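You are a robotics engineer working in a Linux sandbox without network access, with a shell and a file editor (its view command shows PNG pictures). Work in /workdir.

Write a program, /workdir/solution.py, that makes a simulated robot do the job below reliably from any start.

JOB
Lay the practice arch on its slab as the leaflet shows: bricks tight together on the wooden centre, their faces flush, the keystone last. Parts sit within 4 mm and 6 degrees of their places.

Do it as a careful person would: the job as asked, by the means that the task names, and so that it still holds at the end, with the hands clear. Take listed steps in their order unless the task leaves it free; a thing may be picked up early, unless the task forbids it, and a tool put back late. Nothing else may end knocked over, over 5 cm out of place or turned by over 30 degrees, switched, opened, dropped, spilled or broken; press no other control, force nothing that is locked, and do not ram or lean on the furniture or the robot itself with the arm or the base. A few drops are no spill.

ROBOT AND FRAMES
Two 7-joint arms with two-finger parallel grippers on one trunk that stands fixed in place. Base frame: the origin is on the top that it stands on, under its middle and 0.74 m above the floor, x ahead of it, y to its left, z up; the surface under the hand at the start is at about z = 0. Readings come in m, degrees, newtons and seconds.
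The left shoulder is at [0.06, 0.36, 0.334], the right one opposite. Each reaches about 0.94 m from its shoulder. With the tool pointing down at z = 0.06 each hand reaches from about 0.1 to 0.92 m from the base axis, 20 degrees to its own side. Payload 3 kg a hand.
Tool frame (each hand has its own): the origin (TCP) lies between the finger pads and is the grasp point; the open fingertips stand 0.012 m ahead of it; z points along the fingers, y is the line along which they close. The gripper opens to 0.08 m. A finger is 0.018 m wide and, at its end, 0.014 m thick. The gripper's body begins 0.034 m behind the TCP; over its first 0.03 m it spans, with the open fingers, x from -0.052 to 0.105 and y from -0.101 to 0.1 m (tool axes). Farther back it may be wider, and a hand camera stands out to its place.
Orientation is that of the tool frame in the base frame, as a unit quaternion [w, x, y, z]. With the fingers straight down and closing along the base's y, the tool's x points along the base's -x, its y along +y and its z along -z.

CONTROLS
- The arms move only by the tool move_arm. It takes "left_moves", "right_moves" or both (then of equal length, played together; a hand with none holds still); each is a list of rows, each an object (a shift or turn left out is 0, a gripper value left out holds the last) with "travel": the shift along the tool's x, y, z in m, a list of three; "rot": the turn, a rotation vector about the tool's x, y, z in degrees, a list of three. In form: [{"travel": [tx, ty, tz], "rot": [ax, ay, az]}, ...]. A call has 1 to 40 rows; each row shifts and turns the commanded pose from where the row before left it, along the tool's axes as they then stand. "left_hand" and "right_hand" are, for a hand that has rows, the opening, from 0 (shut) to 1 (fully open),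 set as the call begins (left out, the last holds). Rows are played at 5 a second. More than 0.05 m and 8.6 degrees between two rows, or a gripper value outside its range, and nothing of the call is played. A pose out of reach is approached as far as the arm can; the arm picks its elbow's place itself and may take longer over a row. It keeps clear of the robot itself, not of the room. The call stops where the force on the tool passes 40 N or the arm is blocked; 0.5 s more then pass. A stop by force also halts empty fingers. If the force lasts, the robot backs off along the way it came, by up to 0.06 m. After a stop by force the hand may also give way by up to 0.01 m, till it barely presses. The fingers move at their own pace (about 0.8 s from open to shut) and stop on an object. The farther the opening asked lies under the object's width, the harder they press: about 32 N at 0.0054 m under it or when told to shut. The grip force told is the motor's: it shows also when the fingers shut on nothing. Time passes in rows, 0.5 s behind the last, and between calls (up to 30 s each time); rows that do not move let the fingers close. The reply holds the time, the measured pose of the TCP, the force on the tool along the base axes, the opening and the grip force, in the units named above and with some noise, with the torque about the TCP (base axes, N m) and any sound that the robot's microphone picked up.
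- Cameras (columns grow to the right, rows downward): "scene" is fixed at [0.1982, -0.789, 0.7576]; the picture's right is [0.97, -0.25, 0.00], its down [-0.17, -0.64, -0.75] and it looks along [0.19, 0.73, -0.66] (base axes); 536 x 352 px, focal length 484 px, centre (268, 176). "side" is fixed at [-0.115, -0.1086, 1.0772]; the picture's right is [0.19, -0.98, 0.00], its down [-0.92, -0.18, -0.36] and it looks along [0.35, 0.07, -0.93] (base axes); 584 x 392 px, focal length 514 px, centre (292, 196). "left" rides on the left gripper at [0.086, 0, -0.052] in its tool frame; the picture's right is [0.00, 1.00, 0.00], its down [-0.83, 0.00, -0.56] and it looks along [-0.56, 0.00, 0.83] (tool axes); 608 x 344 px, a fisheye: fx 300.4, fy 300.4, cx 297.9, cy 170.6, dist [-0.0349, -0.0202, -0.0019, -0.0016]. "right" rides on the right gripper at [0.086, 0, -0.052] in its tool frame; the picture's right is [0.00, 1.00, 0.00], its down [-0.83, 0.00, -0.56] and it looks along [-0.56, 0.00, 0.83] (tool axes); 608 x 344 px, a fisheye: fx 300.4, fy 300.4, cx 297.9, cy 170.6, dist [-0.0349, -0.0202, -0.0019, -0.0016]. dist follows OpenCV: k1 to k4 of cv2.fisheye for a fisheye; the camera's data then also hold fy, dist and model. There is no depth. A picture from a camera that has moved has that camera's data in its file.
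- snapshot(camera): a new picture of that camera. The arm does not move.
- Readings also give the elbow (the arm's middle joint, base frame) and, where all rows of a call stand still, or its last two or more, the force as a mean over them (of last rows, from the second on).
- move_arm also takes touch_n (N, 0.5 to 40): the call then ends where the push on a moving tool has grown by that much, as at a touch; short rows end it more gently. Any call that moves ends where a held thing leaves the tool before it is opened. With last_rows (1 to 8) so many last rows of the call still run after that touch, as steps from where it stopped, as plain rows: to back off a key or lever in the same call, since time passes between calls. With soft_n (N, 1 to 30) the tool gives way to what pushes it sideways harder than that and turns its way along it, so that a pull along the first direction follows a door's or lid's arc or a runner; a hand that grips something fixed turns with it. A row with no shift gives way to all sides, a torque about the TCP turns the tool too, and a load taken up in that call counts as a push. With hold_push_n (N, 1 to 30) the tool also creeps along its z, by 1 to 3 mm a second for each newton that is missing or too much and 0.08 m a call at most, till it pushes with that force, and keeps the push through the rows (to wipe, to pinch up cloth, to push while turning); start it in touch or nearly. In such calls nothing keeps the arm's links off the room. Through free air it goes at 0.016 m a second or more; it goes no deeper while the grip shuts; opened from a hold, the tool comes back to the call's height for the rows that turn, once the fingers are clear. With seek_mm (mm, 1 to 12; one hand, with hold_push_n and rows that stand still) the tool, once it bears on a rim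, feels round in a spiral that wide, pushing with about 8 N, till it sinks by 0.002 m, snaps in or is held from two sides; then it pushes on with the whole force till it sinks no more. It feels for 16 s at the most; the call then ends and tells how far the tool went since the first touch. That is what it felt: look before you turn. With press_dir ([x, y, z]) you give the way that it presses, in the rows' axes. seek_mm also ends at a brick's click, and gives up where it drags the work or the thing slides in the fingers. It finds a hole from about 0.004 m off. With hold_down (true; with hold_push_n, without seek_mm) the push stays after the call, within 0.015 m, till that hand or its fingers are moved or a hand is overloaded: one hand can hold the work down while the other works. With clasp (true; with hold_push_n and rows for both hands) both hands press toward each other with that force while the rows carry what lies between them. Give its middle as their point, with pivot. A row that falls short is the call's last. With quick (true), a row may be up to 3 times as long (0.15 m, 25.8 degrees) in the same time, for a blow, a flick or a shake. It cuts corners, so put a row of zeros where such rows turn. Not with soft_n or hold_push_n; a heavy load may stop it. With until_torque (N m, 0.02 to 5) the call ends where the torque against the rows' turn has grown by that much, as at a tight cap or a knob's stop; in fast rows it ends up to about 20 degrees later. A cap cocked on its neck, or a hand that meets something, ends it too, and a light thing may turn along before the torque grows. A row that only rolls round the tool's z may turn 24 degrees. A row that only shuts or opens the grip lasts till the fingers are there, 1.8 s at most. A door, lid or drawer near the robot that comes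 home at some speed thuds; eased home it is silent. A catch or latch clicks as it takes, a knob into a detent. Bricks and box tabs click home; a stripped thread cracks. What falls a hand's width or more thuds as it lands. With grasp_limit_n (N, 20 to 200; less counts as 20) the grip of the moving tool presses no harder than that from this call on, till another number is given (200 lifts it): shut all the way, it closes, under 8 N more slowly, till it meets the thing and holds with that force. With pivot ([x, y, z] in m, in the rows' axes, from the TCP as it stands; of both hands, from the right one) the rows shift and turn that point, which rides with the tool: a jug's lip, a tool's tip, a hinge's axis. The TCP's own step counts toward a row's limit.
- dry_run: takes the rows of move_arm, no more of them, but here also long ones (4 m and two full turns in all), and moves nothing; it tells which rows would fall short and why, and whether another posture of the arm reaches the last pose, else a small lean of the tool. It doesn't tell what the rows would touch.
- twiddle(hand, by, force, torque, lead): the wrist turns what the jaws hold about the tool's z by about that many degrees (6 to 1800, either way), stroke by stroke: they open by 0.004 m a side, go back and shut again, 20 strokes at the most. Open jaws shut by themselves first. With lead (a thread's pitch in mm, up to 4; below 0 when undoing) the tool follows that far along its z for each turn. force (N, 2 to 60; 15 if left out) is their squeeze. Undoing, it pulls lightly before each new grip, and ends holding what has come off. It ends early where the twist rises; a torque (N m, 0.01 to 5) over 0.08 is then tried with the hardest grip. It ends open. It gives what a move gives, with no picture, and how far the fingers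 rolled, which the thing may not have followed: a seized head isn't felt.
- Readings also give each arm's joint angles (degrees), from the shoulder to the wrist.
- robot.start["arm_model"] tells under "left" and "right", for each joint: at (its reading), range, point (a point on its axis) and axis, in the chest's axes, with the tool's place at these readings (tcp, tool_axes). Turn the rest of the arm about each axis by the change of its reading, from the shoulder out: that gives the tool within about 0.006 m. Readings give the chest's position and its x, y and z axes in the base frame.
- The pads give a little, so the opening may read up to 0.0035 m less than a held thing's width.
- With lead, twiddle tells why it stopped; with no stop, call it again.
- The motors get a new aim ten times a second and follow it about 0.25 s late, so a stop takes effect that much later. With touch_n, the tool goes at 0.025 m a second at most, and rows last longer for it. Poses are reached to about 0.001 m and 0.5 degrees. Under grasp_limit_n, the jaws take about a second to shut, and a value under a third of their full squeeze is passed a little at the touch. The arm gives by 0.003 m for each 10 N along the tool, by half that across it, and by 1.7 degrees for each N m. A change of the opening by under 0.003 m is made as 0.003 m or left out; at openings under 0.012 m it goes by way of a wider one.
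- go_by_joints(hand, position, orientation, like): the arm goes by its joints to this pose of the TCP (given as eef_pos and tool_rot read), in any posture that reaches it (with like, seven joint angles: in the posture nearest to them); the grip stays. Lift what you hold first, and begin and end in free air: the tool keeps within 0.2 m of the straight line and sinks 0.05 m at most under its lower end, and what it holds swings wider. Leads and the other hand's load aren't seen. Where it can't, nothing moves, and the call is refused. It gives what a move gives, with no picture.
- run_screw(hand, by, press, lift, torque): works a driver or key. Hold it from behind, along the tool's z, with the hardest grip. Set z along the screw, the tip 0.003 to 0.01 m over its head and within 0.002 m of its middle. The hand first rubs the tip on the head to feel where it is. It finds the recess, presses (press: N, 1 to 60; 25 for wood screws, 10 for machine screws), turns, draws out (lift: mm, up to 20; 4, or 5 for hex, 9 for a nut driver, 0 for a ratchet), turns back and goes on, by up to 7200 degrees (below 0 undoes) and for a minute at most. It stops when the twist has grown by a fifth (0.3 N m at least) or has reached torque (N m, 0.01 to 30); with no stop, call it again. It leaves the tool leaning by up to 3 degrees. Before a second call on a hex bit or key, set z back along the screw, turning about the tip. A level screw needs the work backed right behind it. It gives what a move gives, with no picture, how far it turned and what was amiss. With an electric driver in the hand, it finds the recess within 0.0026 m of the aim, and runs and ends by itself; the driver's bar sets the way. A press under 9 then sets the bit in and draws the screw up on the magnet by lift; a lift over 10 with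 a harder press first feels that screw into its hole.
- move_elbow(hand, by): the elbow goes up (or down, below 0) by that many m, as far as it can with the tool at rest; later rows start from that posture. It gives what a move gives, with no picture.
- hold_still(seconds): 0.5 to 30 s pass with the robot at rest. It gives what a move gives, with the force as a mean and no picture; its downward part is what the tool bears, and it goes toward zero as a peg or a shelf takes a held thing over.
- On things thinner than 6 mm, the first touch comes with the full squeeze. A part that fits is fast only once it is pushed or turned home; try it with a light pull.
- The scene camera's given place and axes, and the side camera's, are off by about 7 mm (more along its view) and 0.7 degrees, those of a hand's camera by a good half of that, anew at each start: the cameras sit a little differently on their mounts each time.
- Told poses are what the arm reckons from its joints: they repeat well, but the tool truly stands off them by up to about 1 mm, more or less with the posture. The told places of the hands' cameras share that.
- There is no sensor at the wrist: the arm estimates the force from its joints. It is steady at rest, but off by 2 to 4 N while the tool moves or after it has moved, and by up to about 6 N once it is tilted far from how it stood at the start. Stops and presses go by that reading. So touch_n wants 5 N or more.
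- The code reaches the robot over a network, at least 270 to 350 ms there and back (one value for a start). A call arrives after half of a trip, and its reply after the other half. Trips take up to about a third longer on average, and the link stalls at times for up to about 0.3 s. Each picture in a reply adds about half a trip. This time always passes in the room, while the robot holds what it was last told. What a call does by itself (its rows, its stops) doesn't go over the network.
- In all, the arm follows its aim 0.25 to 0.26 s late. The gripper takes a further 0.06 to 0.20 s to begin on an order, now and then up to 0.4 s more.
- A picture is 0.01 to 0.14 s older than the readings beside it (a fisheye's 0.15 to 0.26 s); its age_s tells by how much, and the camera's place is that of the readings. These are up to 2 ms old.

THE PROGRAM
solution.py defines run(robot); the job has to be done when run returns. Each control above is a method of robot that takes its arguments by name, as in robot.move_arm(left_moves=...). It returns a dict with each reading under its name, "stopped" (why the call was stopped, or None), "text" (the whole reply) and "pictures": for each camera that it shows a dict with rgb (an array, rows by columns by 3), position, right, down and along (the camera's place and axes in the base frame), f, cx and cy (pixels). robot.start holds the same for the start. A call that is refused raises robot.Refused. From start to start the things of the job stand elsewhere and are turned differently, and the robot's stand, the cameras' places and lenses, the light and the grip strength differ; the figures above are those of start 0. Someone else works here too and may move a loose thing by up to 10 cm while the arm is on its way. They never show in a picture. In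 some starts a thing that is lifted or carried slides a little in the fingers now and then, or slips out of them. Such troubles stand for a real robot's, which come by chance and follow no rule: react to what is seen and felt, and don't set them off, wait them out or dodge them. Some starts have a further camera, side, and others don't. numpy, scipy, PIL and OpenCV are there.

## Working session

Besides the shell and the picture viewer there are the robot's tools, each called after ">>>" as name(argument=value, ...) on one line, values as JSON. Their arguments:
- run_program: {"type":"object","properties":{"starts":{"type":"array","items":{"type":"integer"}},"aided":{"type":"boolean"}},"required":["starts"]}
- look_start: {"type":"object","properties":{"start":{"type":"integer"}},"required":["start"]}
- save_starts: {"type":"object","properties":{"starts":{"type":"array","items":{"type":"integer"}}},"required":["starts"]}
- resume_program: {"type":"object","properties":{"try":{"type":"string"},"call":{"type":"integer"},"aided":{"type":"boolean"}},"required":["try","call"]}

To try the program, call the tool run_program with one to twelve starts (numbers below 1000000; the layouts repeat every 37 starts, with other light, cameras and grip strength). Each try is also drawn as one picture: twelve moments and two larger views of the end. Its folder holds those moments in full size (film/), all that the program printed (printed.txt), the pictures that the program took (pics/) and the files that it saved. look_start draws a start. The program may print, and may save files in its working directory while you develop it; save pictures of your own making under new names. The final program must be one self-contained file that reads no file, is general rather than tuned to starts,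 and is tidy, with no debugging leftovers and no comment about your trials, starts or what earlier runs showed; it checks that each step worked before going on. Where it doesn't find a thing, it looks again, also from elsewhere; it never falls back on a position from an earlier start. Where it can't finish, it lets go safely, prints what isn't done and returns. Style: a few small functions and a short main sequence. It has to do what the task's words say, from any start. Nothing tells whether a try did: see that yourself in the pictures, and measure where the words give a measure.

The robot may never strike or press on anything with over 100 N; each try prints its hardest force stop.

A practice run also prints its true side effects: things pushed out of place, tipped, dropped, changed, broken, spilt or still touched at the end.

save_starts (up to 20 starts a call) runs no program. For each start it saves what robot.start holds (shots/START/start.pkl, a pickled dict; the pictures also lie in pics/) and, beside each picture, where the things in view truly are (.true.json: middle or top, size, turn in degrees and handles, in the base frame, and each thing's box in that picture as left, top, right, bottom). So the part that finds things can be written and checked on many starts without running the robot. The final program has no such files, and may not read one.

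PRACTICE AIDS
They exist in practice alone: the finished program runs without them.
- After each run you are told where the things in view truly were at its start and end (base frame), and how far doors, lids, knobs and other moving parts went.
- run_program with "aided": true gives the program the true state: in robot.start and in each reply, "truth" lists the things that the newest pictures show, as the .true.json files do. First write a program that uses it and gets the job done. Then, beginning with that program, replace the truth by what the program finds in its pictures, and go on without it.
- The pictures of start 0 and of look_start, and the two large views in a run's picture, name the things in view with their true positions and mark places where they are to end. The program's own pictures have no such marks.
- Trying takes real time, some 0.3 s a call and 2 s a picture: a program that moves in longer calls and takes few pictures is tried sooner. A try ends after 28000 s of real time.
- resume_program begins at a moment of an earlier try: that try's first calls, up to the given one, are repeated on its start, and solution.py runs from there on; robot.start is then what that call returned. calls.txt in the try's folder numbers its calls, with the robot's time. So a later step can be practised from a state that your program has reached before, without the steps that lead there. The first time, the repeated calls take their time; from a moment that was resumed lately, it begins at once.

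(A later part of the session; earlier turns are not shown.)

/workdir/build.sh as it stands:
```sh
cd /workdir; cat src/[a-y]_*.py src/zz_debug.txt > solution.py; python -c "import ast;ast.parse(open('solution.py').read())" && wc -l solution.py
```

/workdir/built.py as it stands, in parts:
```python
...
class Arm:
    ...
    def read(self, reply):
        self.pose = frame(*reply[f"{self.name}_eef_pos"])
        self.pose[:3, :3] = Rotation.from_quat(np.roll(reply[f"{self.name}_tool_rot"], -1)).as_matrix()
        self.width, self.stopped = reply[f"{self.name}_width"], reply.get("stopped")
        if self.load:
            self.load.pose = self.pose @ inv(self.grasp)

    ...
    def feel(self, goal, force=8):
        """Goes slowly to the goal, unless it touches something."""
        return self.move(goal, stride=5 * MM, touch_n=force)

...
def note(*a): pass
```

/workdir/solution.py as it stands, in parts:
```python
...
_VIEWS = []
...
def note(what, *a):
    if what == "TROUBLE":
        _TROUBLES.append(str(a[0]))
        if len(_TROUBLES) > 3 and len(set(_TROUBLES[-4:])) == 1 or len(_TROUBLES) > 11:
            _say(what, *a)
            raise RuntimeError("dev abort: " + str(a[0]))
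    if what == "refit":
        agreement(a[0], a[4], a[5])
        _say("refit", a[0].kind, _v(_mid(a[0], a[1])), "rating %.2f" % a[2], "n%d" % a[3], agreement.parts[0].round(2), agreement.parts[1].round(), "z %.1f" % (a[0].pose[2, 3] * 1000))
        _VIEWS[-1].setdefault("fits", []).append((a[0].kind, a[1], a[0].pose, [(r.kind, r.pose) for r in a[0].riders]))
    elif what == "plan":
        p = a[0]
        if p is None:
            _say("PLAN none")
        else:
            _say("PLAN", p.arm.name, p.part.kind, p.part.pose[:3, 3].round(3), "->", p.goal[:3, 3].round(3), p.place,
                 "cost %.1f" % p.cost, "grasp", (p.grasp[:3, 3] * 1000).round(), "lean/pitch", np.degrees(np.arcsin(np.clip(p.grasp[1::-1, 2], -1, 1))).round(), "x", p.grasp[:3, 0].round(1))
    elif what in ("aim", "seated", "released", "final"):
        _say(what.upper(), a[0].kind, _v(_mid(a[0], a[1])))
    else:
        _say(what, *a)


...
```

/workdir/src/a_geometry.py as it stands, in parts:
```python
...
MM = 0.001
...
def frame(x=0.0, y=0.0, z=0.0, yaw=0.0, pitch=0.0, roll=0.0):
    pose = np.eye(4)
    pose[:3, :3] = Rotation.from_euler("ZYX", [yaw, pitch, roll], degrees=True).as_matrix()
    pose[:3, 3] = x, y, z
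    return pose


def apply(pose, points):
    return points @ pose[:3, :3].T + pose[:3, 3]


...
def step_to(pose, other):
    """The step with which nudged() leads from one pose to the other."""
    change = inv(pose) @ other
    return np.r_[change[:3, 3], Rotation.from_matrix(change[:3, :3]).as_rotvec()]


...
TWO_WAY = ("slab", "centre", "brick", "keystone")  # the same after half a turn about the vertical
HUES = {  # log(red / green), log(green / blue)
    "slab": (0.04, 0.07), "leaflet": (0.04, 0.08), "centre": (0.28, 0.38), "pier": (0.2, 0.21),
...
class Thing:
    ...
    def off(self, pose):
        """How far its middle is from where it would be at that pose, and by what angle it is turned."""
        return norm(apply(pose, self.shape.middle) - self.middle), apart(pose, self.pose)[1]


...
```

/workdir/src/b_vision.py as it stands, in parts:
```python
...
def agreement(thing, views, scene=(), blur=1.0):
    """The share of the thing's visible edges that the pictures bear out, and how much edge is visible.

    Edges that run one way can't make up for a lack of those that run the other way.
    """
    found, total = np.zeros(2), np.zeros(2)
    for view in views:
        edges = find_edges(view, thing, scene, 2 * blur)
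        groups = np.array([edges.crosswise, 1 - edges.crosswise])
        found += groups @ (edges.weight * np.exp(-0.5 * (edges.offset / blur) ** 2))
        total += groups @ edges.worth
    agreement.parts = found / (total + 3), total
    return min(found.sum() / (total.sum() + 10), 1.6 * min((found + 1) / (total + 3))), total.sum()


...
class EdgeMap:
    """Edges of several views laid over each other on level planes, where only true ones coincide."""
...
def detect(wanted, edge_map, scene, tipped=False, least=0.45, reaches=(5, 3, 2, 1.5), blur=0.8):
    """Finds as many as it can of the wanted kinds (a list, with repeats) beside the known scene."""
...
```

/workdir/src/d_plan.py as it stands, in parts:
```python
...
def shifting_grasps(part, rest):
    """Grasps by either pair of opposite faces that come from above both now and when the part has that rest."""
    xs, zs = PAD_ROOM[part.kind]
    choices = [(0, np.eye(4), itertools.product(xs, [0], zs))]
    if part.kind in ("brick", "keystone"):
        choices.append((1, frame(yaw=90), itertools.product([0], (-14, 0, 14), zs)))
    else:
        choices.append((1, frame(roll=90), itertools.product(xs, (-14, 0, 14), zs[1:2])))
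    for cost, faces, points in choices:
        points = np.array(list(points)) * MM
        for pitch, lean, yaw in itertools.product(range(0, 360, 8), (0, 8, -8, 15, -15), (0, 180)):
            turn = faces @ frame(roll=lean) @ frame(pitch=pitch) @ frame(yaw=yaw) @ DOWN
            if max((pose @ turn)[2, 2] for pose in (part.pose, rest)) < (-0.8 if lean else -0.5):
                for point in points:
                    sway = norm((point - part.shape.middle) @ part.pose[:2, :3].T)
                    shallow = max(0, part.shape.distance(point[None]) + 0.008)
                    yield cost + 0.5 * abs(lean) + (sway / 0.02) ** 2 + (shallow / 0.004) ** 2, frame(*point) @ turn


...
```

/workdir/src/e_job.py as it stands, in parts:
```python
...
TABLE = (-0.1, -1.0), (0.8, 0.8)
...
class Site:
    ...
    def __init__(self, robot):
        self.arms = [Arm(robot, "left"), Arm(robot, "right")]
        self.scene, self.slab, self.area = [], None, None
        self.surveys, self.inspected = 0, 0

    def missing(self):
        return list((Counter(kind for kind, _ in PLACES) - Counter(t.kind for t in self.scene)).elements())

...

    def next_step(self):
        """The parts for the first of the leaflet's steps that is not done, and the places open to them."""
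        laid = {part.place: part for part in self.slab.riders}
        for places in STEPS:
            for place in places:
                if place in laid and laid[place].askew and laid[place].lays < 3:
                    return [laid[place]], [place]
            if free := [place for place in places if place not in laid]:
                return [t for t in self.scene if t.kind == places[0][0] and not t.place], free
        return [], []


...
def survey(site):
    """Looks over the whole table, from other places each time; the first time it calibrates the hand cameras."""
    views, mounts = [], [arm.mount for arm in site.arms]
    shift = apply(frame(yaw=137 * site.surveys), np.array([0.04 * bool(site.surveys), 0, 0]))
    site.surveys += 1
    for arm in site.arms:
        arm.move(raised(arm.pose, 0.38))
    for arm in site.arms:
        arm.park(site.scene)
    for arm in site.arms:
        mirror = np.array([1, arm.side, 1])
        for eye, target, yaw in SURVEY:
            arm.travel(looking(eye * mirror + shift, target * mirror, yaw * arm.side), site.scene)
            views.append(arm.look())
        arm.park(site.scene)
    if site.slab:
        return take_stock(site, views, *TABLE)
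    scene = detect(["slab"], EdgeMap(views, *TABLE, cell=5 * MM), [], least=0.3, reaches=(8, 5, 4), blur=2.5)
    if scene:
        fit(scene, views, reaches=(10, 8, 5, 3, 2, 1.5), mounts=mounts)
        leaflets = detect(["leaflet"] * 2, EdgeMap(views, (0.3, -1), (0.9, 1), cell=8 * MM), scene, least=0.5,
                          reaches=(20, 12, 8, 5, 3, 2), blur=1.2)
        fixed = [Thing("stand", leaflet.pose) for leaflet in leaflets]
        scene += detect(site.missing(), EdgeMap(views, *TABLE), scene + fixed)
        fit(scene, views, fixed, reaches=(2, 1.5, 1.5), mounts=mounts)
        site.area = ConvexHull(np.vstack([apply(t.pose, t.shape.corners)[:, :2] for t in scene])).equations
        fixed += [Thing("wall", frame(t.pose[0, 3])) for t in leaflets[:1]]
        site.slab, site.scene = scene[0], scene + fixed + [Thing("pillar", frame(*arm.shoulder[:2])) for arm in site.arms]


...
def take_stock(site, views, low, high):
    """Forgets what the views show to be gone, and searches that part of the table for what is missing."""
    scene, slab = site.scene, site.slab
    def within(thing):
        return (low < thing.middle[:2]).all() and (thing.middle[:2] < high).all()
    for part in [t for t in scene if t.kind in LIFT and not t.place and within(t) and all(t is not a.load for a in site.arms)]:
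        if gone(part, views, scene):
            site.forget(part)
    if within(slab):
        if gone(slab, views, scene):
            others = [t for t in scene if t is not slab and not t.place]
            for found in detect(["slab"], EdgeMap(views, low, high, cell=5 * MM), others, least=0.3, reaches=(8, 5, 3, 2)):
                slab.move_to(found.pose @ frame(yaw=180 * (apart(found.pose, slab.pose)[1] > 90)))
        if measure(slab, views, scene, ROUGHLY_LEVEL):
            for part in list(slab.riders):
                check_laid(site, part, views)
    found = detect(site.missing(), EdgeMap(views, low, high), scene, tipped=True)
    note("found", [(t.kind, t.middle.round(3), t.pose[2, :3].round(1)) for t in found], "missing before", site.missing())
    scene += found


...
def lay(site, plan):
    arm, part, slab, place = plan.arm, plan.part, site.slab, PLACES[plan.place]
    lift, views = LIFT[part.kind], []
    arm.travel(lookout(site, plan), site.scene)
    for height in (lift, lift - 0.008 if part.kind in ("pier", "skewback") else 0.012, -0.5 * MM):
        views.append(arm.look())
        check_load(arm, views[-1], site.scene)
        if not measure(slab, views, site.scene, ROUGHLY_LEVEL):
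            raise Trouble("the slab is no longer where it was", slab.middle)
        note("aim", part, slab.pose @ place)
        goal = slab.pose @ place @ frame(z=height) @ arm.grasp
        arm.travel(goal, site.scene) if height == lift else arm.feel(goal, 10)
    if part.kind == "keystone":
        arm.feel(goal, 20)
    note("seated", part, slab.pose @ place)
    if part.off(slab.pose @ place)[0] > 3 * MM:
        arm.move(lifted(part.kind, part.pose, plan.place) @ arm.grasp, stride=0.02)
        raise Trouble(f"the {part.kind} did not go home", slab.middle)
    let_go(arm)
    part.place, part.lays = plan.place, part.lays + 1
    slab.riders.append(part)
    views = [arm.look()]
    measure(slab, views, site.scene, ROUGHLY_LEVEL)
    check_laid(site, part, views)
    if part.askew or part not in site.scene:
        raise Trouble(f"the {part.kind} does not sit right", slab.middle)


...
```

View /workdir/start0/pics/000_scene.png

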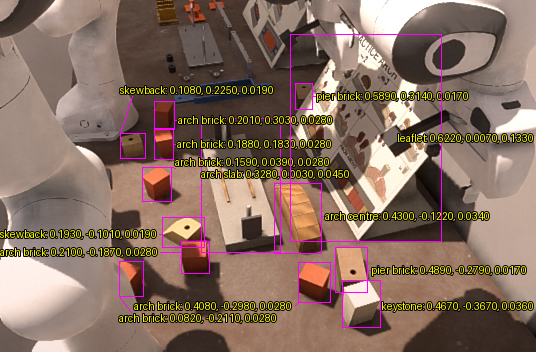

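```bash
cd /workdir && ls runs | tail -30; ls runs/011_start24; sh lg.sh 011_start24; nproc; free -g
```

```text
004_start0
005_start0
006_start0
007_start0
007_start1
007_start13
007_start17
007_start2
007_start23
007_start3
007_start4
007_start5
007_start6
007_start7
007_start8
008_start23
009_start2
009_start24
009_start28
009_start7
010_start1
010_start13
010_start2
010_start24
010_start28
010_start7
011_start1
011_start24
011_start28
012_start28
calls.txt
film
film.png
log.pkl
log.txt
pics
printed.txt
solution.py
c43 v9 PLAN right centre [.473 -.092 0] -> [.336 -.009 .027] centre 0 9.8 [0 0 50] [0 0]
c74 v16 PLAN right pier [.51 -.415 0] -> [.321 -.128 .027] pier -1 2.2 [-22 0 30] [0 -0]
c98 v22 SEATED pier (-0.9 -0.4 28.4 | -0.1 0.2 0.1)
c99 v22 TROUBLE the pier did not go home
c113 v25 found [] missing before []
c114 v25 PLAN right pier [.375 -.078 .236] -> [.321 -.129 .027] pier -1 .8 [-21 1 31] [0 3]
c132 v29 PLAN left pier [.392 .295 0] -> [.351 .112 .027] pier 1 3.5 [-22 0 30] [0 -0]
c163 v36 PLAN left skewback [.502 .288 0] -> [.351 .111 .061] skewback 1 1.0 [10 0 26] [0 16]
c194 v43 PLAN left skewback [.091 -.164 -0] -> [.321 -.129 .061] skewback -1 3.7 [22 0 33] [0 0]
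c226 v50 PLAN left brick [.188 .045 0] -> [.345 .064 .069] brick 3 1.1 [0 0 40] [0 8]
c235 v52 STOP left the held thing left the tool[1.2, 0.8, 0.0] w 0.0191 []
c235 v52 TROUBLE the brick has slipped from the fingers
c251 v55 found [(brick, ([0.189, 0.042, 0.028]), ([0., 0., 1.]))] missing before [brick]
c252 v55 PLAN left brick [.189 .042 0] -> [.345 .062 .069] brick 3 1.1 [0 0 40] [0 8]
c285 v62 PLAN left brick [.114 -.038 -0] -> [.327 -.08 .069] brick -3 1.2 [0 0 40] [0 -8]
c318 v69 PLAN left brick [.19 -.048 0] -> [.342 .04 .083] brick 2 .4 [0 0 40] [0 8]
c352 v76 PLAN left brick [.264 -.316 0] -> [.33 -.058 .083] brick -2 1.6 [0 0 40] [0 -0]
c387 v83 PLAN right brick [.101 .151 0] -> [.333 -.034 .091] brick -1 6.0 [0 0 40] [0 -16] (2 dry: row 14: the arm would meet the other arm)
c401 v86 STOP right the held thing left the tool[-0.1, -0.6, 0.3] w 0.009 ['heard: thud']
c401 v86 TROUBLE the brick has slipped from the fingers
c420 v89 refit centre (-0.0 0.0 -1.1 | 0.3 0.4 0.4) rating 0.40 n1 [0. 0.76] [ 1. 226.] z 26.7
c420 v89 refit pier (0.3 -0.4 0.2 | -0.4 0.6 0.2) rating 0.44 n1 [0.24 0.75] [24. 74.] z 27.2
c420 v89 found [(brick, ([0.053, 0.089, 0.023]), ([-0., 1., 0.]))] missing before [centre, brick]
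c420 v89 PLAN none
c462 v99 refit pier (0.3 -1.1 0.0 | 0.0 0.5 1.3) rating 0.43 n1 [0.22 0.57] [ 18. 122.] z 26.9
c462 v99 refit pier (0.1 -0.3 0.0 | -0.0 0.0 0.9) rating 0.09 n1 [0. 0.76] [ 14. 101.] z 27.0
c462 v99 found [(centre, ([ 0.362, -0.924, 0.08 ]), ([ 1., -0., 0.]))] missing before [centre, pier]
c486 v99 PLAN none (24 dry: row 5: the arm is stretched)
c528 v109 refit pier (0.3 -2.4 0.5 | 0.3 1.3 3.7) rating 0.44 n1 [0.25 0.46] [ 18. 312.] z 27.7
c528 v109 RELEASED pier (1.5 -2.9 0.5 | 0.5 2.7 5.4)
c528 v109 found [] missing before [pier]
c552 v109 PLAN none (24 dry: row 5: the arm is stretched)
c594 v119 refit centre (0.1 3.1 2.4 | 0.4 0.0 0.0) rating 0.16 n1 [0.24 0.14] [ 41. 217.] z 80.2
c594 v119 refit pier (-0.6 -3.0 0.6 | -2.4 -0.1 1.4) rating 0.40 n1 [0.34 0.41] [ 24. 204.] z 28.3
c594 v119 found [(centre, ([ 0.392, -0.919, 0.08 ]), ([ 1., -0., 0.]))] missing before [centre, pier, pier]
c618 v119 PLAN none (24 dry: row 5: the arm is stretched)
c618 v119 real 1381 cpu 195
2
               total        used        free      shared  buff/cache   available
Mem:               3           0           3           0           0           3
Swap:              0           0           0
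```

```bash
cd /workdir && sh lg.sh 011_start28 0 60 150; sh lg.sh 011_start1 0 40 150; grep -n "STOP" runs/011_start24/log.txt | head -5 | cut -c1-330
```

```text
c42 v9 PLAN left centre [.457 -.013 0] -> [.341 -.033 .027] centre 0 .0 [0 0 50] [0 0]
c73 v16 PLAN right pier [.531 -.289 0] -> [.349 -.155 .027] pier 1 2.2 [-22 0 30] [0 -0]
c97 v22 SEATED pier (-1.2 0.7 34.1 | 0.1 -0.2 0.2)
c98 v22 TROUBLE the pier did not go home
c112 v25 found [] missing before []
c113 v25 PLAN right pier [.38 -.105 .239] -> [.348 -.154 .026] pier 1 .3 [-22 1 30] [-0 1]
c133 v29 PLAN left pier [.386 .265 0] -> [.333 .088 .027] pier -1 3.8 [-22 0 30] [0 -0]
c164 v36 PLAN right skewback [.375 -.329 0] -> [.349 -.155 .06] skewback 1 1.7 [10 0 26] [0 16]
c177 v39 STOP right the held thing left the tool[-2.0, 1.4, 0.4] w 0.0008 []
c177 v39 TROUBLE the skewback has slipped from the fingers
c194 v42 found [(skewback, ([ 0.397, -0.301, 0.019]), ([0., 0., 1.]))] missing before [skewback]
c195 v42 PLAN right skewback [.397 -.301 0] -> [.349 -.154 .061] skewback 1 .4 [10 0 26] [0 -0]
c227 v49 PLAN right skewback [.268 .235 0] -> [.333 .088 .061] skewback -1 3.6 [22 0 33] [0 8] (1 dry: row 9: the arm would meet the other arm)
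c237 v51 STOP right the held thing left the tool[-3.1, -1.6, 0.5] w 0.0196 []
c237 v51 TROUBLE the skewback has slipped from the fingers
c257 v54 found [(skewback, ([0.264, 0.231, 0.019]), ([0., 0., 1.]))] missing before [skewback]
c260 v54 PLAN right skewback [.264 .231 0] -> [.333 .088 .061] skewback -1 4.1 [10 0 33] [0 8] (2 dry: row 9: the arm would meet the other arm)
c292 v61 PLAN right brick [.172 .059 0] -> [.335 .039 .069] brick -3 1.2 [0 0 40] [0 -8]
c325 v68 PLAN left brick [.197 -.076 -0] -> [.345 -.105 .069] brick 3 1.6 [0 0 40] [0 8]
c336 v71 refit brick (1.5 0.4 -8.1 | 0.8 1.3 -0.0) rating 0.12 n8 [0.2 0.17] [30. 47.] z 41.7
c336 v71 TROUBLE the brick is not seen in the fingers
c357 v74 found [(brick, ([ 0.15 , -0.114, 0.023]), ([0., 1., 0.]))] missing before [brick]
c360 v74 PLAN right brick [.128 -.006 0] -> [.344 -.105 .068] brick 3 7.0 [0 0 40] [0 -8] (2 dry: row 10: the arm would meet the other arm)
c393 v81 PLAN right brick [.293 .33 0] -> [.338 .018 .083] brick -2 1.7 [0 0 40] [0 -8]
c407 v84 STOP right the held thing left the tool[-2.2, -0.1, -1.3] w 0.0 ['heard: thud']
c407 v84 TROUBLE the brick has slipped from the fingers
c427 v87 found [(brick, ([0.266, 0.328, 0.016]), ([ 1. , -0. , 0.1]))] missing before [brick]
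c428 v87 PLAN right brick [.192 -.171 -0] -> [.338 .018 .083] brick -2 8.2 [0 0 49] [0 -24]
c446 v91 STOP right the held thing left the tool[-2.4, -0.9, -2.1] w 0.0 ['heard: thud']
c446 v91 TROUBLE the brick has slipped from the fingers
c464 v94 refit centre (0.1 0.2 -0.3 | 0.1 0.2 0.1) rating 0.40 n1 [0. 0.75] [ 1. 322.] z 27.8
c464 v94 refit pier (0.0 -0.3 0.3 | 0.1 -0.4 0.1) rating 0.30 n1 [0.16 0.68] [32. 92.] z 28.2
c464 v94 found [(brick, ([ 0.246, -0.128, 0.028]), ([-0., 0., -1.]))] missing before [centre, pier, brick]
c464 v94 PLAN none
c505 v104 found [(centre, ([ 0.362, -0.929, 0.08 ]), ([1., 0., 0.]))] missing before [centre, pier]
c529 v104 PLAN none (24 dry: row 4: the arm is stretched)
c571 v114 refit pier (1.3 4.1 0.5 | 1.6 0.3 0.1) rating 0.45 n1 [0.44 0.47] [ 63. 164.] z 27.2
c571 v114 RELEASED pier (0.1 4.4 0.3 | 1.3 0.7 0.4)
c571 v114 found [] missing before [pier]
c595 v114 PLAN none (24 dry: row 4: the arm is stretched)
c636 v124 refit centre (-0.0 2.1 -3.5 | -0.0 -0.0 -0.0) rating 0.18 n1 [0.3 0.16] [ 40. 192.] z 80.1
c636 v124 RELEASED pier (0.8 6.5 0.7 | 1.8 1.2 0.4)
c636 v124 found [(centre, ([ 0.397, -0.889, 0.08 ]), ([-1., 0., 0.]))] missing before [centre, pier]
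c657 v124 PLAN none (21 dry: row 4: the arm is stretched)
c657 v124 real 1455 cpu 221
c43 v9 PLAN right centre [.468 -.005 0] -> [.364 -.049 .027] centre 0 1.2 [0 0 50] [0 8]
c74 v16 PLAN left pier [.487 .292 0] -> [.358 .073 .027] pier -1 2.2 [-22 0 30] [0 -0]
c105 v23 PLAN right pier [.566 -.304 0] -> [.369 -.17 .027] pier 1 7.2 [-22 0 30] [0 -16]
c137 v30 PLAN right skewback [.453 -.284 0] -> [.358 .073 .061] skewback -1 .8 [10 0 26] [0 -8]
c168 v37 PLAN right skewback [.132 .027 0] -> [.368 -.169 .061] skewback 1 1.8 [10 0 26] [0 -0]
c200 v44 PLAN left brick [.222 -.074 0] -> [.36 .024 .069] brick -3 .9 [0 0 40] [0 -8]
c233 v51 PLAN right brick [.215 .135 0] -> [.367 -.121 .069] brick 3 3.4 [0 0 40] [0 8] (1 dry: row 9: the arm would meet the other arm)
c259 v57 SEATED brick (-0.0 1.5 3.9 | -0.2 -0.6 -0.0)
c260 v57 TROUBLE the brick did not go home
c272 v60 refit centre (2.1 -0.5 -2.3 | 0.4 0.9 -0.0) rating 0.65 n1 [0.71 0.64] [ 47. 281.] z 25.3
c272 v60 RELEASED centre (2.5 0.1 -1.8 | 0.6 0.4 -0.2)
c272 v60 found [] missing before []
c273 v60 PLAN right brick [.389 -.1 .222] -> [.46 -.32 0] None .5 [1 1 41] [1 7]
c285 v62 PLAN right centre [.364 -.051 .025] -> [.363 -.049 .027] centre 0 .0 [0 0 50] [0 -0]
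c310 v68 SEATED centre (0.6 0.9 36.9 | -0.2 -0.8 -0.6)
c311 v68 TROUBLE the centre did not go home
c325 v71 refit pier (0.6 -0.4 -0.3 | 0.2 0.1 0.5) rating 0.32 n1 [0. 0.64] [ 2. 85.] z 27.5
c325 v71 refit brick (-0.3 0.2 -0.2 | 0.8 1.7 0.6) rating 0.27 n1 [0.66 0.15] [45. 66.] z 67.4
c325 v71 found [] missing before [pier, brick]
c326 v71 PLAN right centre [.393 -.105 .214] -> [.363 -.048 .027] centre 0 .0 [1 1 49] [-0 -0]
c337 v74 SEATED centre (0.1 0.5 37.3 | 0.4 0.1 -0.3)
c338 v74 TROUBLE the centre did not go home
c351 v77 found [] missing before [pier, brick]
c352 v77 PLAN right centre [.393 -.104 .217] -> [.364 -.048 .027] centre 0 .0 [1 1 49] [-0 -1]
c364 v80 SEATED centre (-0.3 0.3 37.2 | 0.5 -0.2 -0.5)
c365 v80 TROUBLE the centre did not go home
c379 v83 found [] missing before [pier, brick]
c380 v83 PLAN right centre [.393 -.105 .216] -> [.363 -.048 .027] centre 0 .0 [1 1 49] [0 -1]
c392 v86 SEATED centre (-0.0 1.4 37.1 | 0.5 -0.2 -0.3)
c393 v86 TROUBLE the centre did not go home
c393 v86 CRASH Traceback (most recent call last):
File "solution.py", line 1052, in run
if not advance(site):
~~~~~~~^^^^^^
File "solution.py", line 1040, in advance
(lay if plan.place else set_down)(site, plan)
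~~~~~~~~~~~~~~~~~~~~~~~~~~~~~~~~~^^^^^^^^^^^^
File "solution.py", line 997, in lay
raise Trouble(f"the {part.kind} did not go home", slab.middle)
<run_path>.Trouble: the centre did not go home
50: 222.4 c98 v22    STOP right stopped in row 10 (right hand): the force on the tool changed by as much as was asked; the commanded pose now lies on the row's line, as far along as the tool got [-0.7, 2.1, -0.3] w 0.0456 []
78: 268.5 c125 v28    STOP right stopped in row 14 (right hand): the force on the tool changed by as much as was asked; the commanded pose now lies on the row's line, as far along as the tool got [0.3, -0.3, -0.8] w 0.046 []
104: 327.6 c155 v35    STOP left stopped in row 14 (left hand): the force on the tool changed by as much as was asked; the commanded pose now lies on the row's line, as far along as the tool got [0.4, 0.7, -1.3] w 0.046 []
131: 387.7 c186 v42    STOP left stopped in row 8 (left hand): the force on the tool changed by as much as was asked; the commanded pose now lies on the row's line, as far along as the tool got [0.1, 0.3, 0.2] w 0.046 []
158: 443.2 c218 v49    STOP left stopped in row 8 (left hand): the force on the tool changed by as much as was asked; the commanded pose now lies on the row's line, as far along as the tool got [0.3, 0.1, -2.0] w 0.046 []
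```

```bash
cd /workdir && python - <<'P'
import re
def sub(f,a,b,n=1):
    s=open(f).read(); assert s.count(a)>=1,(f,a); open(f,'w').write(s.replace(a,b) if n==0 else s.replace(a,b,n))
f='src/b_vision.py'
sub(f,"1.6 * min((found + 1) / (total + 3))","1.6 * min((found + 3) / (total + 6))")
f='src/e_job.py'
sub(f,'''    def next_step(self):''','''    def unsettled(self):
        """The laid parts that can still shift: not those on pins, nor the centre once it is boxed in."""
        boxed = any(part.kind == "skewback" for part in self.slab.riders)
        return [part for part in self.slab.riders if part.kind in VOUSSOIRS or part.kind == "centre" and not boxed]

    def next_step(self):''')
sub(f,"for part in list(slab.riders):","for part in site.unsettled():")
sub(f,"return take_stock(site, views, *TABLE)","return take_stock(site, views, site.bounds[0] - 0.2, site.bounds[1] + 0.2)")
sub(f,'''        site.area = ConvexHull(np.vstack([apply(t.pose, t.shape.corners)[:, :2] for t in scene])).equations
''','''        hull = ConvexHull(np.vstack([apply(t.pose, t.shape.corners)[:, :2] for t in scene]))
        site.area, site.bounds = hull.equations, (hull.min_bound, hull.max_bound)
''')
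sub(f,"self.scene, self.slab, self.area = [], None, None","self.scene, self.slab, self.area, self.bounds = [], None, None, None")
sub(f,'''    found = detect(site.missing(), EdgeMap(views, low, high), scene, tipped=True)
''','''    note("stock", site, views, low, high)
    found = detect(site.missing(), EdgeMap(views, low, high), scene, tipped=True)
''')
sub(f,'''    for height in (lift, lift - 0.008 if part.kind in ("pier", "skewback") else 0.012, -0.5 * MM):''',
'''    for height in (lift, lift - 0.008 if part.kind in PINNED else 0.012, -0.5 * MM):''')
sub(f,'''    if part.kind == "keystone":
        arm.feel(goal, 20)
    note("seated", part, slab.pose @ place)
''','''    away = 1 if part.kind in PINNED else -np.sign(plan.place[1])  # from the neighbour that it may catch on
    for aside, force in ((0.8, 15), (0, 20), (1.6, 20)):
        if part.off(slab.pose @ place)[0] > 1.8 * MM:
            note("NOTE", "short", part.kind, (step_to(slab.pose @ place, part.pose)[:3] * 1000).round(1))
            arm.feel(slab.pose @ place @ frame(away * aside * MM, 0, -0.5 * MM) @ arm.grasp, force)
    note("seated", part, slab.pose @ place)
''')
sub('src/a_geometry.py','''HUES = {''','''PINNED, VOUSSOIRS = ("pier", "skewback"), ("brick", "keystone")
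HUES = {''')
sub('src/d_plan.py','''if part.kind in ("brick", "keystone"):''','''if part.kind in VOUSSOIRS:''')
f='src/zz_debug.txt'
sub(f,'''    elif what == "plan":''','''    elif what == "stock":
        _VIEWS[-1]["stock"] = dict(n=len(a[1]), low=a[2], high=a[3], scene=[(t.kind, t.pose, t.place, any(t is r.load for r in a[0].arms)) for t in a[0].scene],
                                   carried=[[(t.kind, t.pose) for t in v.carried.values()] for v in a[1]])
    elif what == "plan":''')
P
sh build.sh
```

```text
1195 solution.py
```

>>> run_program(starts=[1,7,13,24,28,26], aided=true)

```text
start 1: the program ran to its end; ended at 1144 s after 616 calls; force stops 0; side effects: none; picture: runs/013_start1/film.png
truly, at the start (base frame, m): arch slab middle [0.364, -0.049, 0.045], turned -88.0 degrees; arch centre middle [0.468, -0.005, 0.034], turned -88.0 degrees; pier brick middle [0.487, 0.291, 0.017], turned 108.0 degrees; skewback middle [0.131, 0.026, 0.019], turned -22.0 degrees; pier brick middle [0.566, -0.304, 0.017], turned -126.0 degrees; skewback middle [0.453, -0.284, 0.019], turned 26.0 degrees; arch brick middle [0.215, 0.135, 0.028], turned 71.0 degrees; arch brick middle [0.344, 0.197, 0.028], turned 81.0 degrees; arch brick middle [0.221, 0.215, 0.028], turned 5.0 degrees; arch brick middle [0.222, -0.074, 0.028], turned -26.0 degrees; arch brick middle [0.24, 0.065, 0.028], turned -175.0 degrees; arch brick middle [0.122, -0.155, 0.028], turned 50.0 degrees; keystone middle [0.221, -0.233, 0.036], turned 4.0 degrees; leaflet middle [0.631, -0.027, 0.133], turned -92.0 degrees; filling collar middle [0.377, 0.41, 0.01], turned 0.0 degrees
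truly, at the end (base frame, m): arch slab middle [0.364, -0.049, 0.045], turned -88.0 degrees; arch centre middle [0.364, -0.05, 0.061], turned -88.0 degrees; pier brick middle [0.359, 0.072, 0.044], turned 92.0 degrees; skewback middle [0.369, -0.171, 0.08], turned -88.0 degrees; pier brick middle [0.369, -0.171, 0.044], turned -88.0 degrees; skewback middle [0.359, 0.071, 0.08], turned 92.0 degrees; arch brick middle [0.368, -0.139, 0.091], turned -88.0 degrees; arch brick middle [0.362, 0.013, 0.107], turned -88.0 degrees; arch brick middle [0.366, -0.112, 0.108], turned -88.0 degrees; arch brick middle [0.36, 0.039, 0.09], turned -88.0 degrees; arch brick middle [0.261, 0.123, 0.023], turned -179.0 degrees; arch brick middle [0.363, -0.018, 0.118], turned -87.0 degrees; keystone middle [0.221, -0.233, 0.036], turned 4.0 degrees; mould plate middle [0.352, 0.715, 0.049], turned -90.0 degrees; divider middle [0.272, 0.921, 0.031], turned -90.0 degrees; mould wall middle [0.459, 0.84, 0.025], turned -88.0 degrees
Not laid: brick +1, keystone +0
1 troubles: the brick has slipped from the fingers

start 7: the program ran to its end; ended at 1185 s after 651 calls; force stops 0; side effects: none; picture: runs/013_start7/film.png
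truly, at the start (base frame, m): arch slab middle [0.325, -0.011, 0.045], turned -98.0 degrees; arch centre middle [0.449, -0.063, 0.034], turned -87.0 degrees; pier brick middle [0.463, 0.128, 0.017], turned 174.0 degrees; skewback middle [0.147, 0.199, 0.019], turned 1.0 degrees; pier brick middle [0.476, -0.382, 0.017], turned -70.0 degrees; skewback middle [0.065, -0.108, 0.019], turned -73.0 degrees; arch brick middle [0.181, 0.051, 0.028], turned -61.0 degrees; arch brick middle [0.459, 0.233, 0.028], turned -172.0 degrees; arch brick middle [0.352, 0.233, 0.028], turned -127.0 degrees; arch brick middle [0.319, -0.246, 0.028], turned 80.0 degrees; arch brick middle [0.081, -0.21, 0.028], turned -89.0 degrees; arch brick middle [0.249, -0.349, 0.028], turned -130.0 degrees; keystone middle [0.451, -0.225, 0.036], turned 35.0 degrees; leaflet middle [0.641, -0.025, 0.133], turned -90.0 degrees; filling collar middle [0.377, 0.41, 0.01], turned 0.0 degrees
truly, at the end (base frame, m): arch slab middle [0.325, -0.011, 0.045], turned -98.0 degrees; arch centre middle [0.325, -0.01, 0.061], turned 82.0 degrees; pier brick middle [0.343, 0.109, 0.044], turned 81.0 degrees; skewback middle [0.343, 0.108, 0.08], turned 82.0 degrees; pier brick middle [0.308, -0.131, 0.044], turned -98.0 degrees; skewback middle [0.308, -0.131, 0.08], turned -98.0 degrees; arch brick middle [0.316, -0.072, 0.107], turned 82.0 degrees; arch brick middle [0.313, -0.099, 0.09], turned -98.0 degrees; arch brick middle [0.335, 0.051, 0.108], turned -98.0 degrees; arch brick middle [0.33, 0.021, 0.118], turned 82.0 degrees; arch brick middle [0.337, 0.077, 0.091], turned -98.0 degrees; arch brick middle [0.32, -0.043, 0.118], turned -98.0 degrees; keystone middle [0.325, -0.011, 0.13],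 turned 82.0 degrees; spacer middle [0.247, 0.575, 0.01], turned -90.0 degrees; mould wall middle [0.467, 0.59, 0.025], turned 91.0 degrees; leaflet middle [0.641, 0.715, 0.133], turned -90.0 degrees
The arch is laid.
3 troubles: the pier did not go home; the pier does not sit right; the fingers missed the skewback

start 13: the program ran to its end; ended at 2227 s after 1772 calls; force stops 0; side effects: none; picture: runs/013_start13/film.png
truly, at the start (base frame, m): arch slab middle [0.22, 0.109, 0.045], turned -1.0 degrees; arch centre middle [0.485, -0.066, 0.034], turned -81.0 degrees; pier brick middle [0.503, 0.263, 0.017], turned -180.0 degrees; skewback middle [0.459, 0.158, 0.019], turned 96.0 degrees; pier brick middle [0.505, -0.34, 0.017], turned 136.0 degrees; skewback middle [0.327, -0.022, 0.019], turned 23.0 degrees; arch brick middle [0.255, -0.121, 0.028], turned -172.0 degrees; arch brick middle [0.24, 0.302, 0.028], turned 83.0 degrees; arch brick middle [0.371, 0.265, 0.028], turned -161.0 degrees; arch brick middle [0.102, -0.159, 0.028], turned 161.0 degrees; arch brick middle [0.231, -0.408, 0.028], turned 116.0 degrees; arch brick middle [0.262, -0.272, 0.028], turned 40.0 degrees; keystone middle [0.409, -0.197, 0.036], turned -142.0 degrees; leaflet middle [0.647, -0.021, 0.133], turned -89.0 degrees; filling collar middle [0.377, 0.41, 0.01], turned 0.0 degrees
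truly, at the end (base frame, m): arch slab middle [0.22, 0.109, 0.045], turned -1.0 degrees; arch centre middle [0.219, 0.11, 0.061], turned -1.0 degrees; pier brick middle [0.342, 0.107, 0.044], turned -2.0 degrees; skewback middle [0.341, 0.106, 0.08], turned -2.0 degrees; pier brick middle [0.098, 0.111, 0.044], turned 178.0 degrees; skewback middle [0.098, 0.112, 0.08], turned 178.0 degrees; arch brick middle [0.309, 0.108, 0.09], turned 178.0 degrees; arch brick middle [0.24, 0.302, 0.028], turned 83.0 degrees; arch brick middle [0.41, 0.3, 0.028], turned 180.0 degrees; arch brick middle [0.102, -0.159, 0.028], turned 161.0 degrees; arch brick middle [0.231, -0.408, 0.028], turned 116.0 degrees; arch brick middle [0.262, -0.272, 0.028], turned 40.0 degrees; keystone middle [0.409, -0.197, 0.036], turned -142.0 degrees; mould plate middle [0.352, 0.715, 0.049], turned -90.0 degrees; mould wall middle [0.459, 0.84, 0.025], turned -88.0 degrees; spacer middle [0.247, 0.575, 0.01], turned -90.0 degrees
Not laid: brick -3, brick +2, brick -2, brick +1, brick -1, keystone +0
0 troubles:

start 24: the program ran to its end; ended at 1261 s after 623 calls; force stops 0; side effects: none; picture: runs/013_start24/film.png
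truly, at the start (base frame, m): arch slab middle [0.335, -0.009, 0.045], turned -97.0 degrees; arch centre middle [0.473, -0.093, 0.034], turned -81.0 degrees; pier brick middle [0.392, 0.294, 0.017], turned -103.0 degrees; skewback middle [0.502, 0.287, 0.019], turned 16.0 degrees; pier brick middle [0.511, -0.416, 0.017], turned -152.0 degrees; skewback middle [0.09, -0.164, 0.019], turned 2.0 degrees; arch brick middle [0.101, 0.151, 0.028], turned -83.0 degrees; arch brick middle [0.187, 0.044, 0.028], turned -99.0 degrees; arch brick middle [0.19, -0.048, 0.028], turned 16.0 degrees; arch brick middle [0.264, -0.316, 0.028], turned 170.0 degrees; arch brick middle [0.114, -0.038, 0.028], turned 125.0 degrees; arch brick middle [0.218, -0.225, 0.028], turned -90.0 degrees; keystone middle [0.4, -0.258, 0.036], turned -95.0 degrees; leaflet middle [0.637, 0.004, 0.133], turned -86.0 degrees; filling collar middle [0.377, 0.41, 0.01], turned 0.0 degrees
truly, at the end (base frame, m): arch slab middle [0.336, -0.009, 0.045], turned -97.0 degrees; arch centre middle [0.336, -0.01, 0.061], turned 83.0 degrees; pier brick middle [0.35, 0.111, 0.044], turned 83.0 degrees; skewback middle [0.351, 0.111, 0.08], turned 83.0 degrees; pier brick middle [0.32, -0.13, 0.044], turned -97.0 degrees; skewback middle [0.321, -0.129, 0.08], turned -97.0 degrees; arch brick middle [0.344, 0.053, 0.107], turned 83.0 degrees; arch brick middle [0.252, 0.08, 0.023], turned -58.0 degrees; arch brick middle [0.346, 0.079, 0.09], turned 83.0 degrees; arch brick middle [0.327, -0.071, 0.108], turned -97.0 degrees; arch brick middle [0.325, -0.098, 0.091], turned -97.0 degrees; arch brick middle [0.34, 0.023, 0.118], turned 83.0 degrees; keystone middle [0.4, -0.258, 0.036], turned -95.0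 degrees; mould plate middle [0.352, 0.715, 0.049], turned -90.0 degrees; divider middle [0.272, 0.921, 0.031], turned -90.0 degrees; mould wall middle [0.459, 0.84, 0.025], turned -88.0 degrees
Not laid: brick -3, brick -1, keystone +0
4 troubles: the pier did not go home; the brick has slipped from the fingers; the fingers missed the brick

start 28: the program ran to its end; ended at 1396 s after 697 calls; force stops 0; side effects: none; picture: runs/013_start28/film.png
truly, at the start (base frame, m): arch slab middle [0.342, -0.034, 0.045], turned -86.0 degrees; arch centre middle [0.459, -0.014, 0.034], turned -89.0 degrees; pier brick middle [0.387, 0.265, 0.017], turned -130.0 degrees; skewback middle [0.269, 0.235, 0.019], turned -171.0 degrees; pier brick middle [0.533, -0.29, 0.017], turned -107.0 degrees; skewback middle [0.377, -0.33, 0.019], turned -96.0 degrees; arch brick middle [0.129, -0.007, 0.028], turned 73.0 degrees; arch brick middle [0.172, 0.059, 0.028], turned 9.0 degrees; arch brick middle [0.293, 0.33, 0.028], turned -52.0 degrees; arch brick middle [0.193, -0.169, 0.028], turned 57.0 degrees; arch brick middle [0.198, -0.077, 0.028], turned 118.0 degrees; arch brick middle [0.544, -0.185, 0.028], turned -110.0 degrees; keystone middle [0.233, -0.332, 0.036], turned 17.0 degrees; leaflet middle [0.637, 0.075, 0.133], turned -93.0 degrees
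truly, at the end (base frame, m): arch slab middle [0.342, -0.034, 0.045], turned -86.0 degrees; arch centre middle [0.341, -0.034, 0.061], turned -86.0 degrees; pier brick middle [0.334, 0.087, 0.044], turned 93.0 degrees; skewback middle [0.334, 0.087, 0.08], turned 94.0 degrees; pier brick middle [0.349, -0.155, 0.044], turned -86.0 degrees; skewback middle [0.349, -0.155, 0.08], turned -86.0 degrees; arch brick middle [0.335, 0.055, 0.091], turned -86.0 degrees; arch brick middle [0.398, -0.32, 0.016], turned 112.0 degrees; arch brick middle [0.181, 0.306, 0.028], turned -101.0 degrees; arch brick middle [0.348, -0.123, 0.09], turned -86.0 degrees; arch brick middle [0.212, -0.108, 0.016], turned 114.0 degrees; arch brick middle [0.337, 0.028, 0.108], turned 94.0 degrees; keystone middle [0.233, -0.332, 0.036], turned 17.0 degrees; mould plate middle [0.352, 0.715, 0.049], turned -90.0 degrees; mould wall middle [0.459, 0.84, 0.025], turned -88.0 degrees; spacer middle [0.247, 0.575, 0.01], turned -90.0 degrees
Not laid: brick +2, brick +1, brick -1, keystone +0
6 troubles: the pier has slipped from the fingers; the skewback has slipped from the fingers; the hand touched something on its way to the brick; the brick has slipped from the fingers; the brick is not seen in the fingers

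start 26: the program ran to its end; ended at 1049 s after 557 calls; force stops 0; side effects: none; picture: runs/013_start26/film.png
truly, at the start (base frame, m): arch slab middle [0.348, -0.006, 0.045], turned -88.0 degrees; arch centre middle [0.469, -0.016, 0.034], turned -94.0 degrees; pier brick middle [0.225, 0.04, 0.017], turned 165.0 degrees; skewback middle [0.225, 0.233, 0.019], turned -160.0 degrees; pier brick middle [0.458, -0.338, 0.017], turned -62.0 degrees; skewback middle [0.482, -0.235, 0.019], turned -162.0 degrees; arch brick middle [0.162, -0.044, 0.028], turned 166.0 degrees; arch brick middle [0.49, 0.111, 0.028], turned -94.0 degrees; arch brick middle [0.497, 0.268, 0.028], turned -174.0 degrees; arch brick middle [0.135, -0.229, 0.028], turned 21.0 degrees; arch brick middle [0.23, -0.198, 0.028], turned -139.0 degrees; arch brick middle [0.233, -0.407, 0.028], turned -125.0 degrees; keystone middle [0.504, -0.157, 0.036], turned 153.0 degrees; leaflet middle [0.646, -0.029, 0.133], turned -90.0 degrees
truly, at the end (base frame, m): arch slab middle [0.348, -0.006, 0.045], turned -88.0 degrees; arch centre middle [0.349, -0.006, 0.061], turned 92.0 degrees; pier brick middle [0.344, 0.116, 0.044], turned 93.0 degrees; skewback middle [0.354, -0.127, 0.08], turned -87.0 degrees; pier brick middle [0.355, -0.127, 0.044], turned -88.0 degrees; skewback middle [0.343, 0.116, 0.08], turned 92.0 degrees; arch brick middle [0.344, 0.084, 0.09], turned 93.0 degrees; arch brick middle [0.351, -0.069, 0.108], turned 92.0 degrees; arch brick middle [0.353, -0.096, 0.09], turned 92.0 degrees; arch brick middle [0.35, -0.039, 0.118], turned -88.0 degrees; arch brick middle [0.346, 0.057, 0.107], turned 93.0 degrees; arch brick middle [0.347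, 0.026, 0.118], turned 93.0 degrees; keystone middle [0.348, -0.007, 0.13], turned 92.0 degrees; mould plate middle [0.352, 0.715, 0.049], turned -90.0 degrees; spacer middle [0.247, 0.575, 0.01], turned -90.0 degrees; mould wall middle [0.467, 0.59, 0.025], turned 92.0 degrees
The arch is laid.
0 troubles:
```

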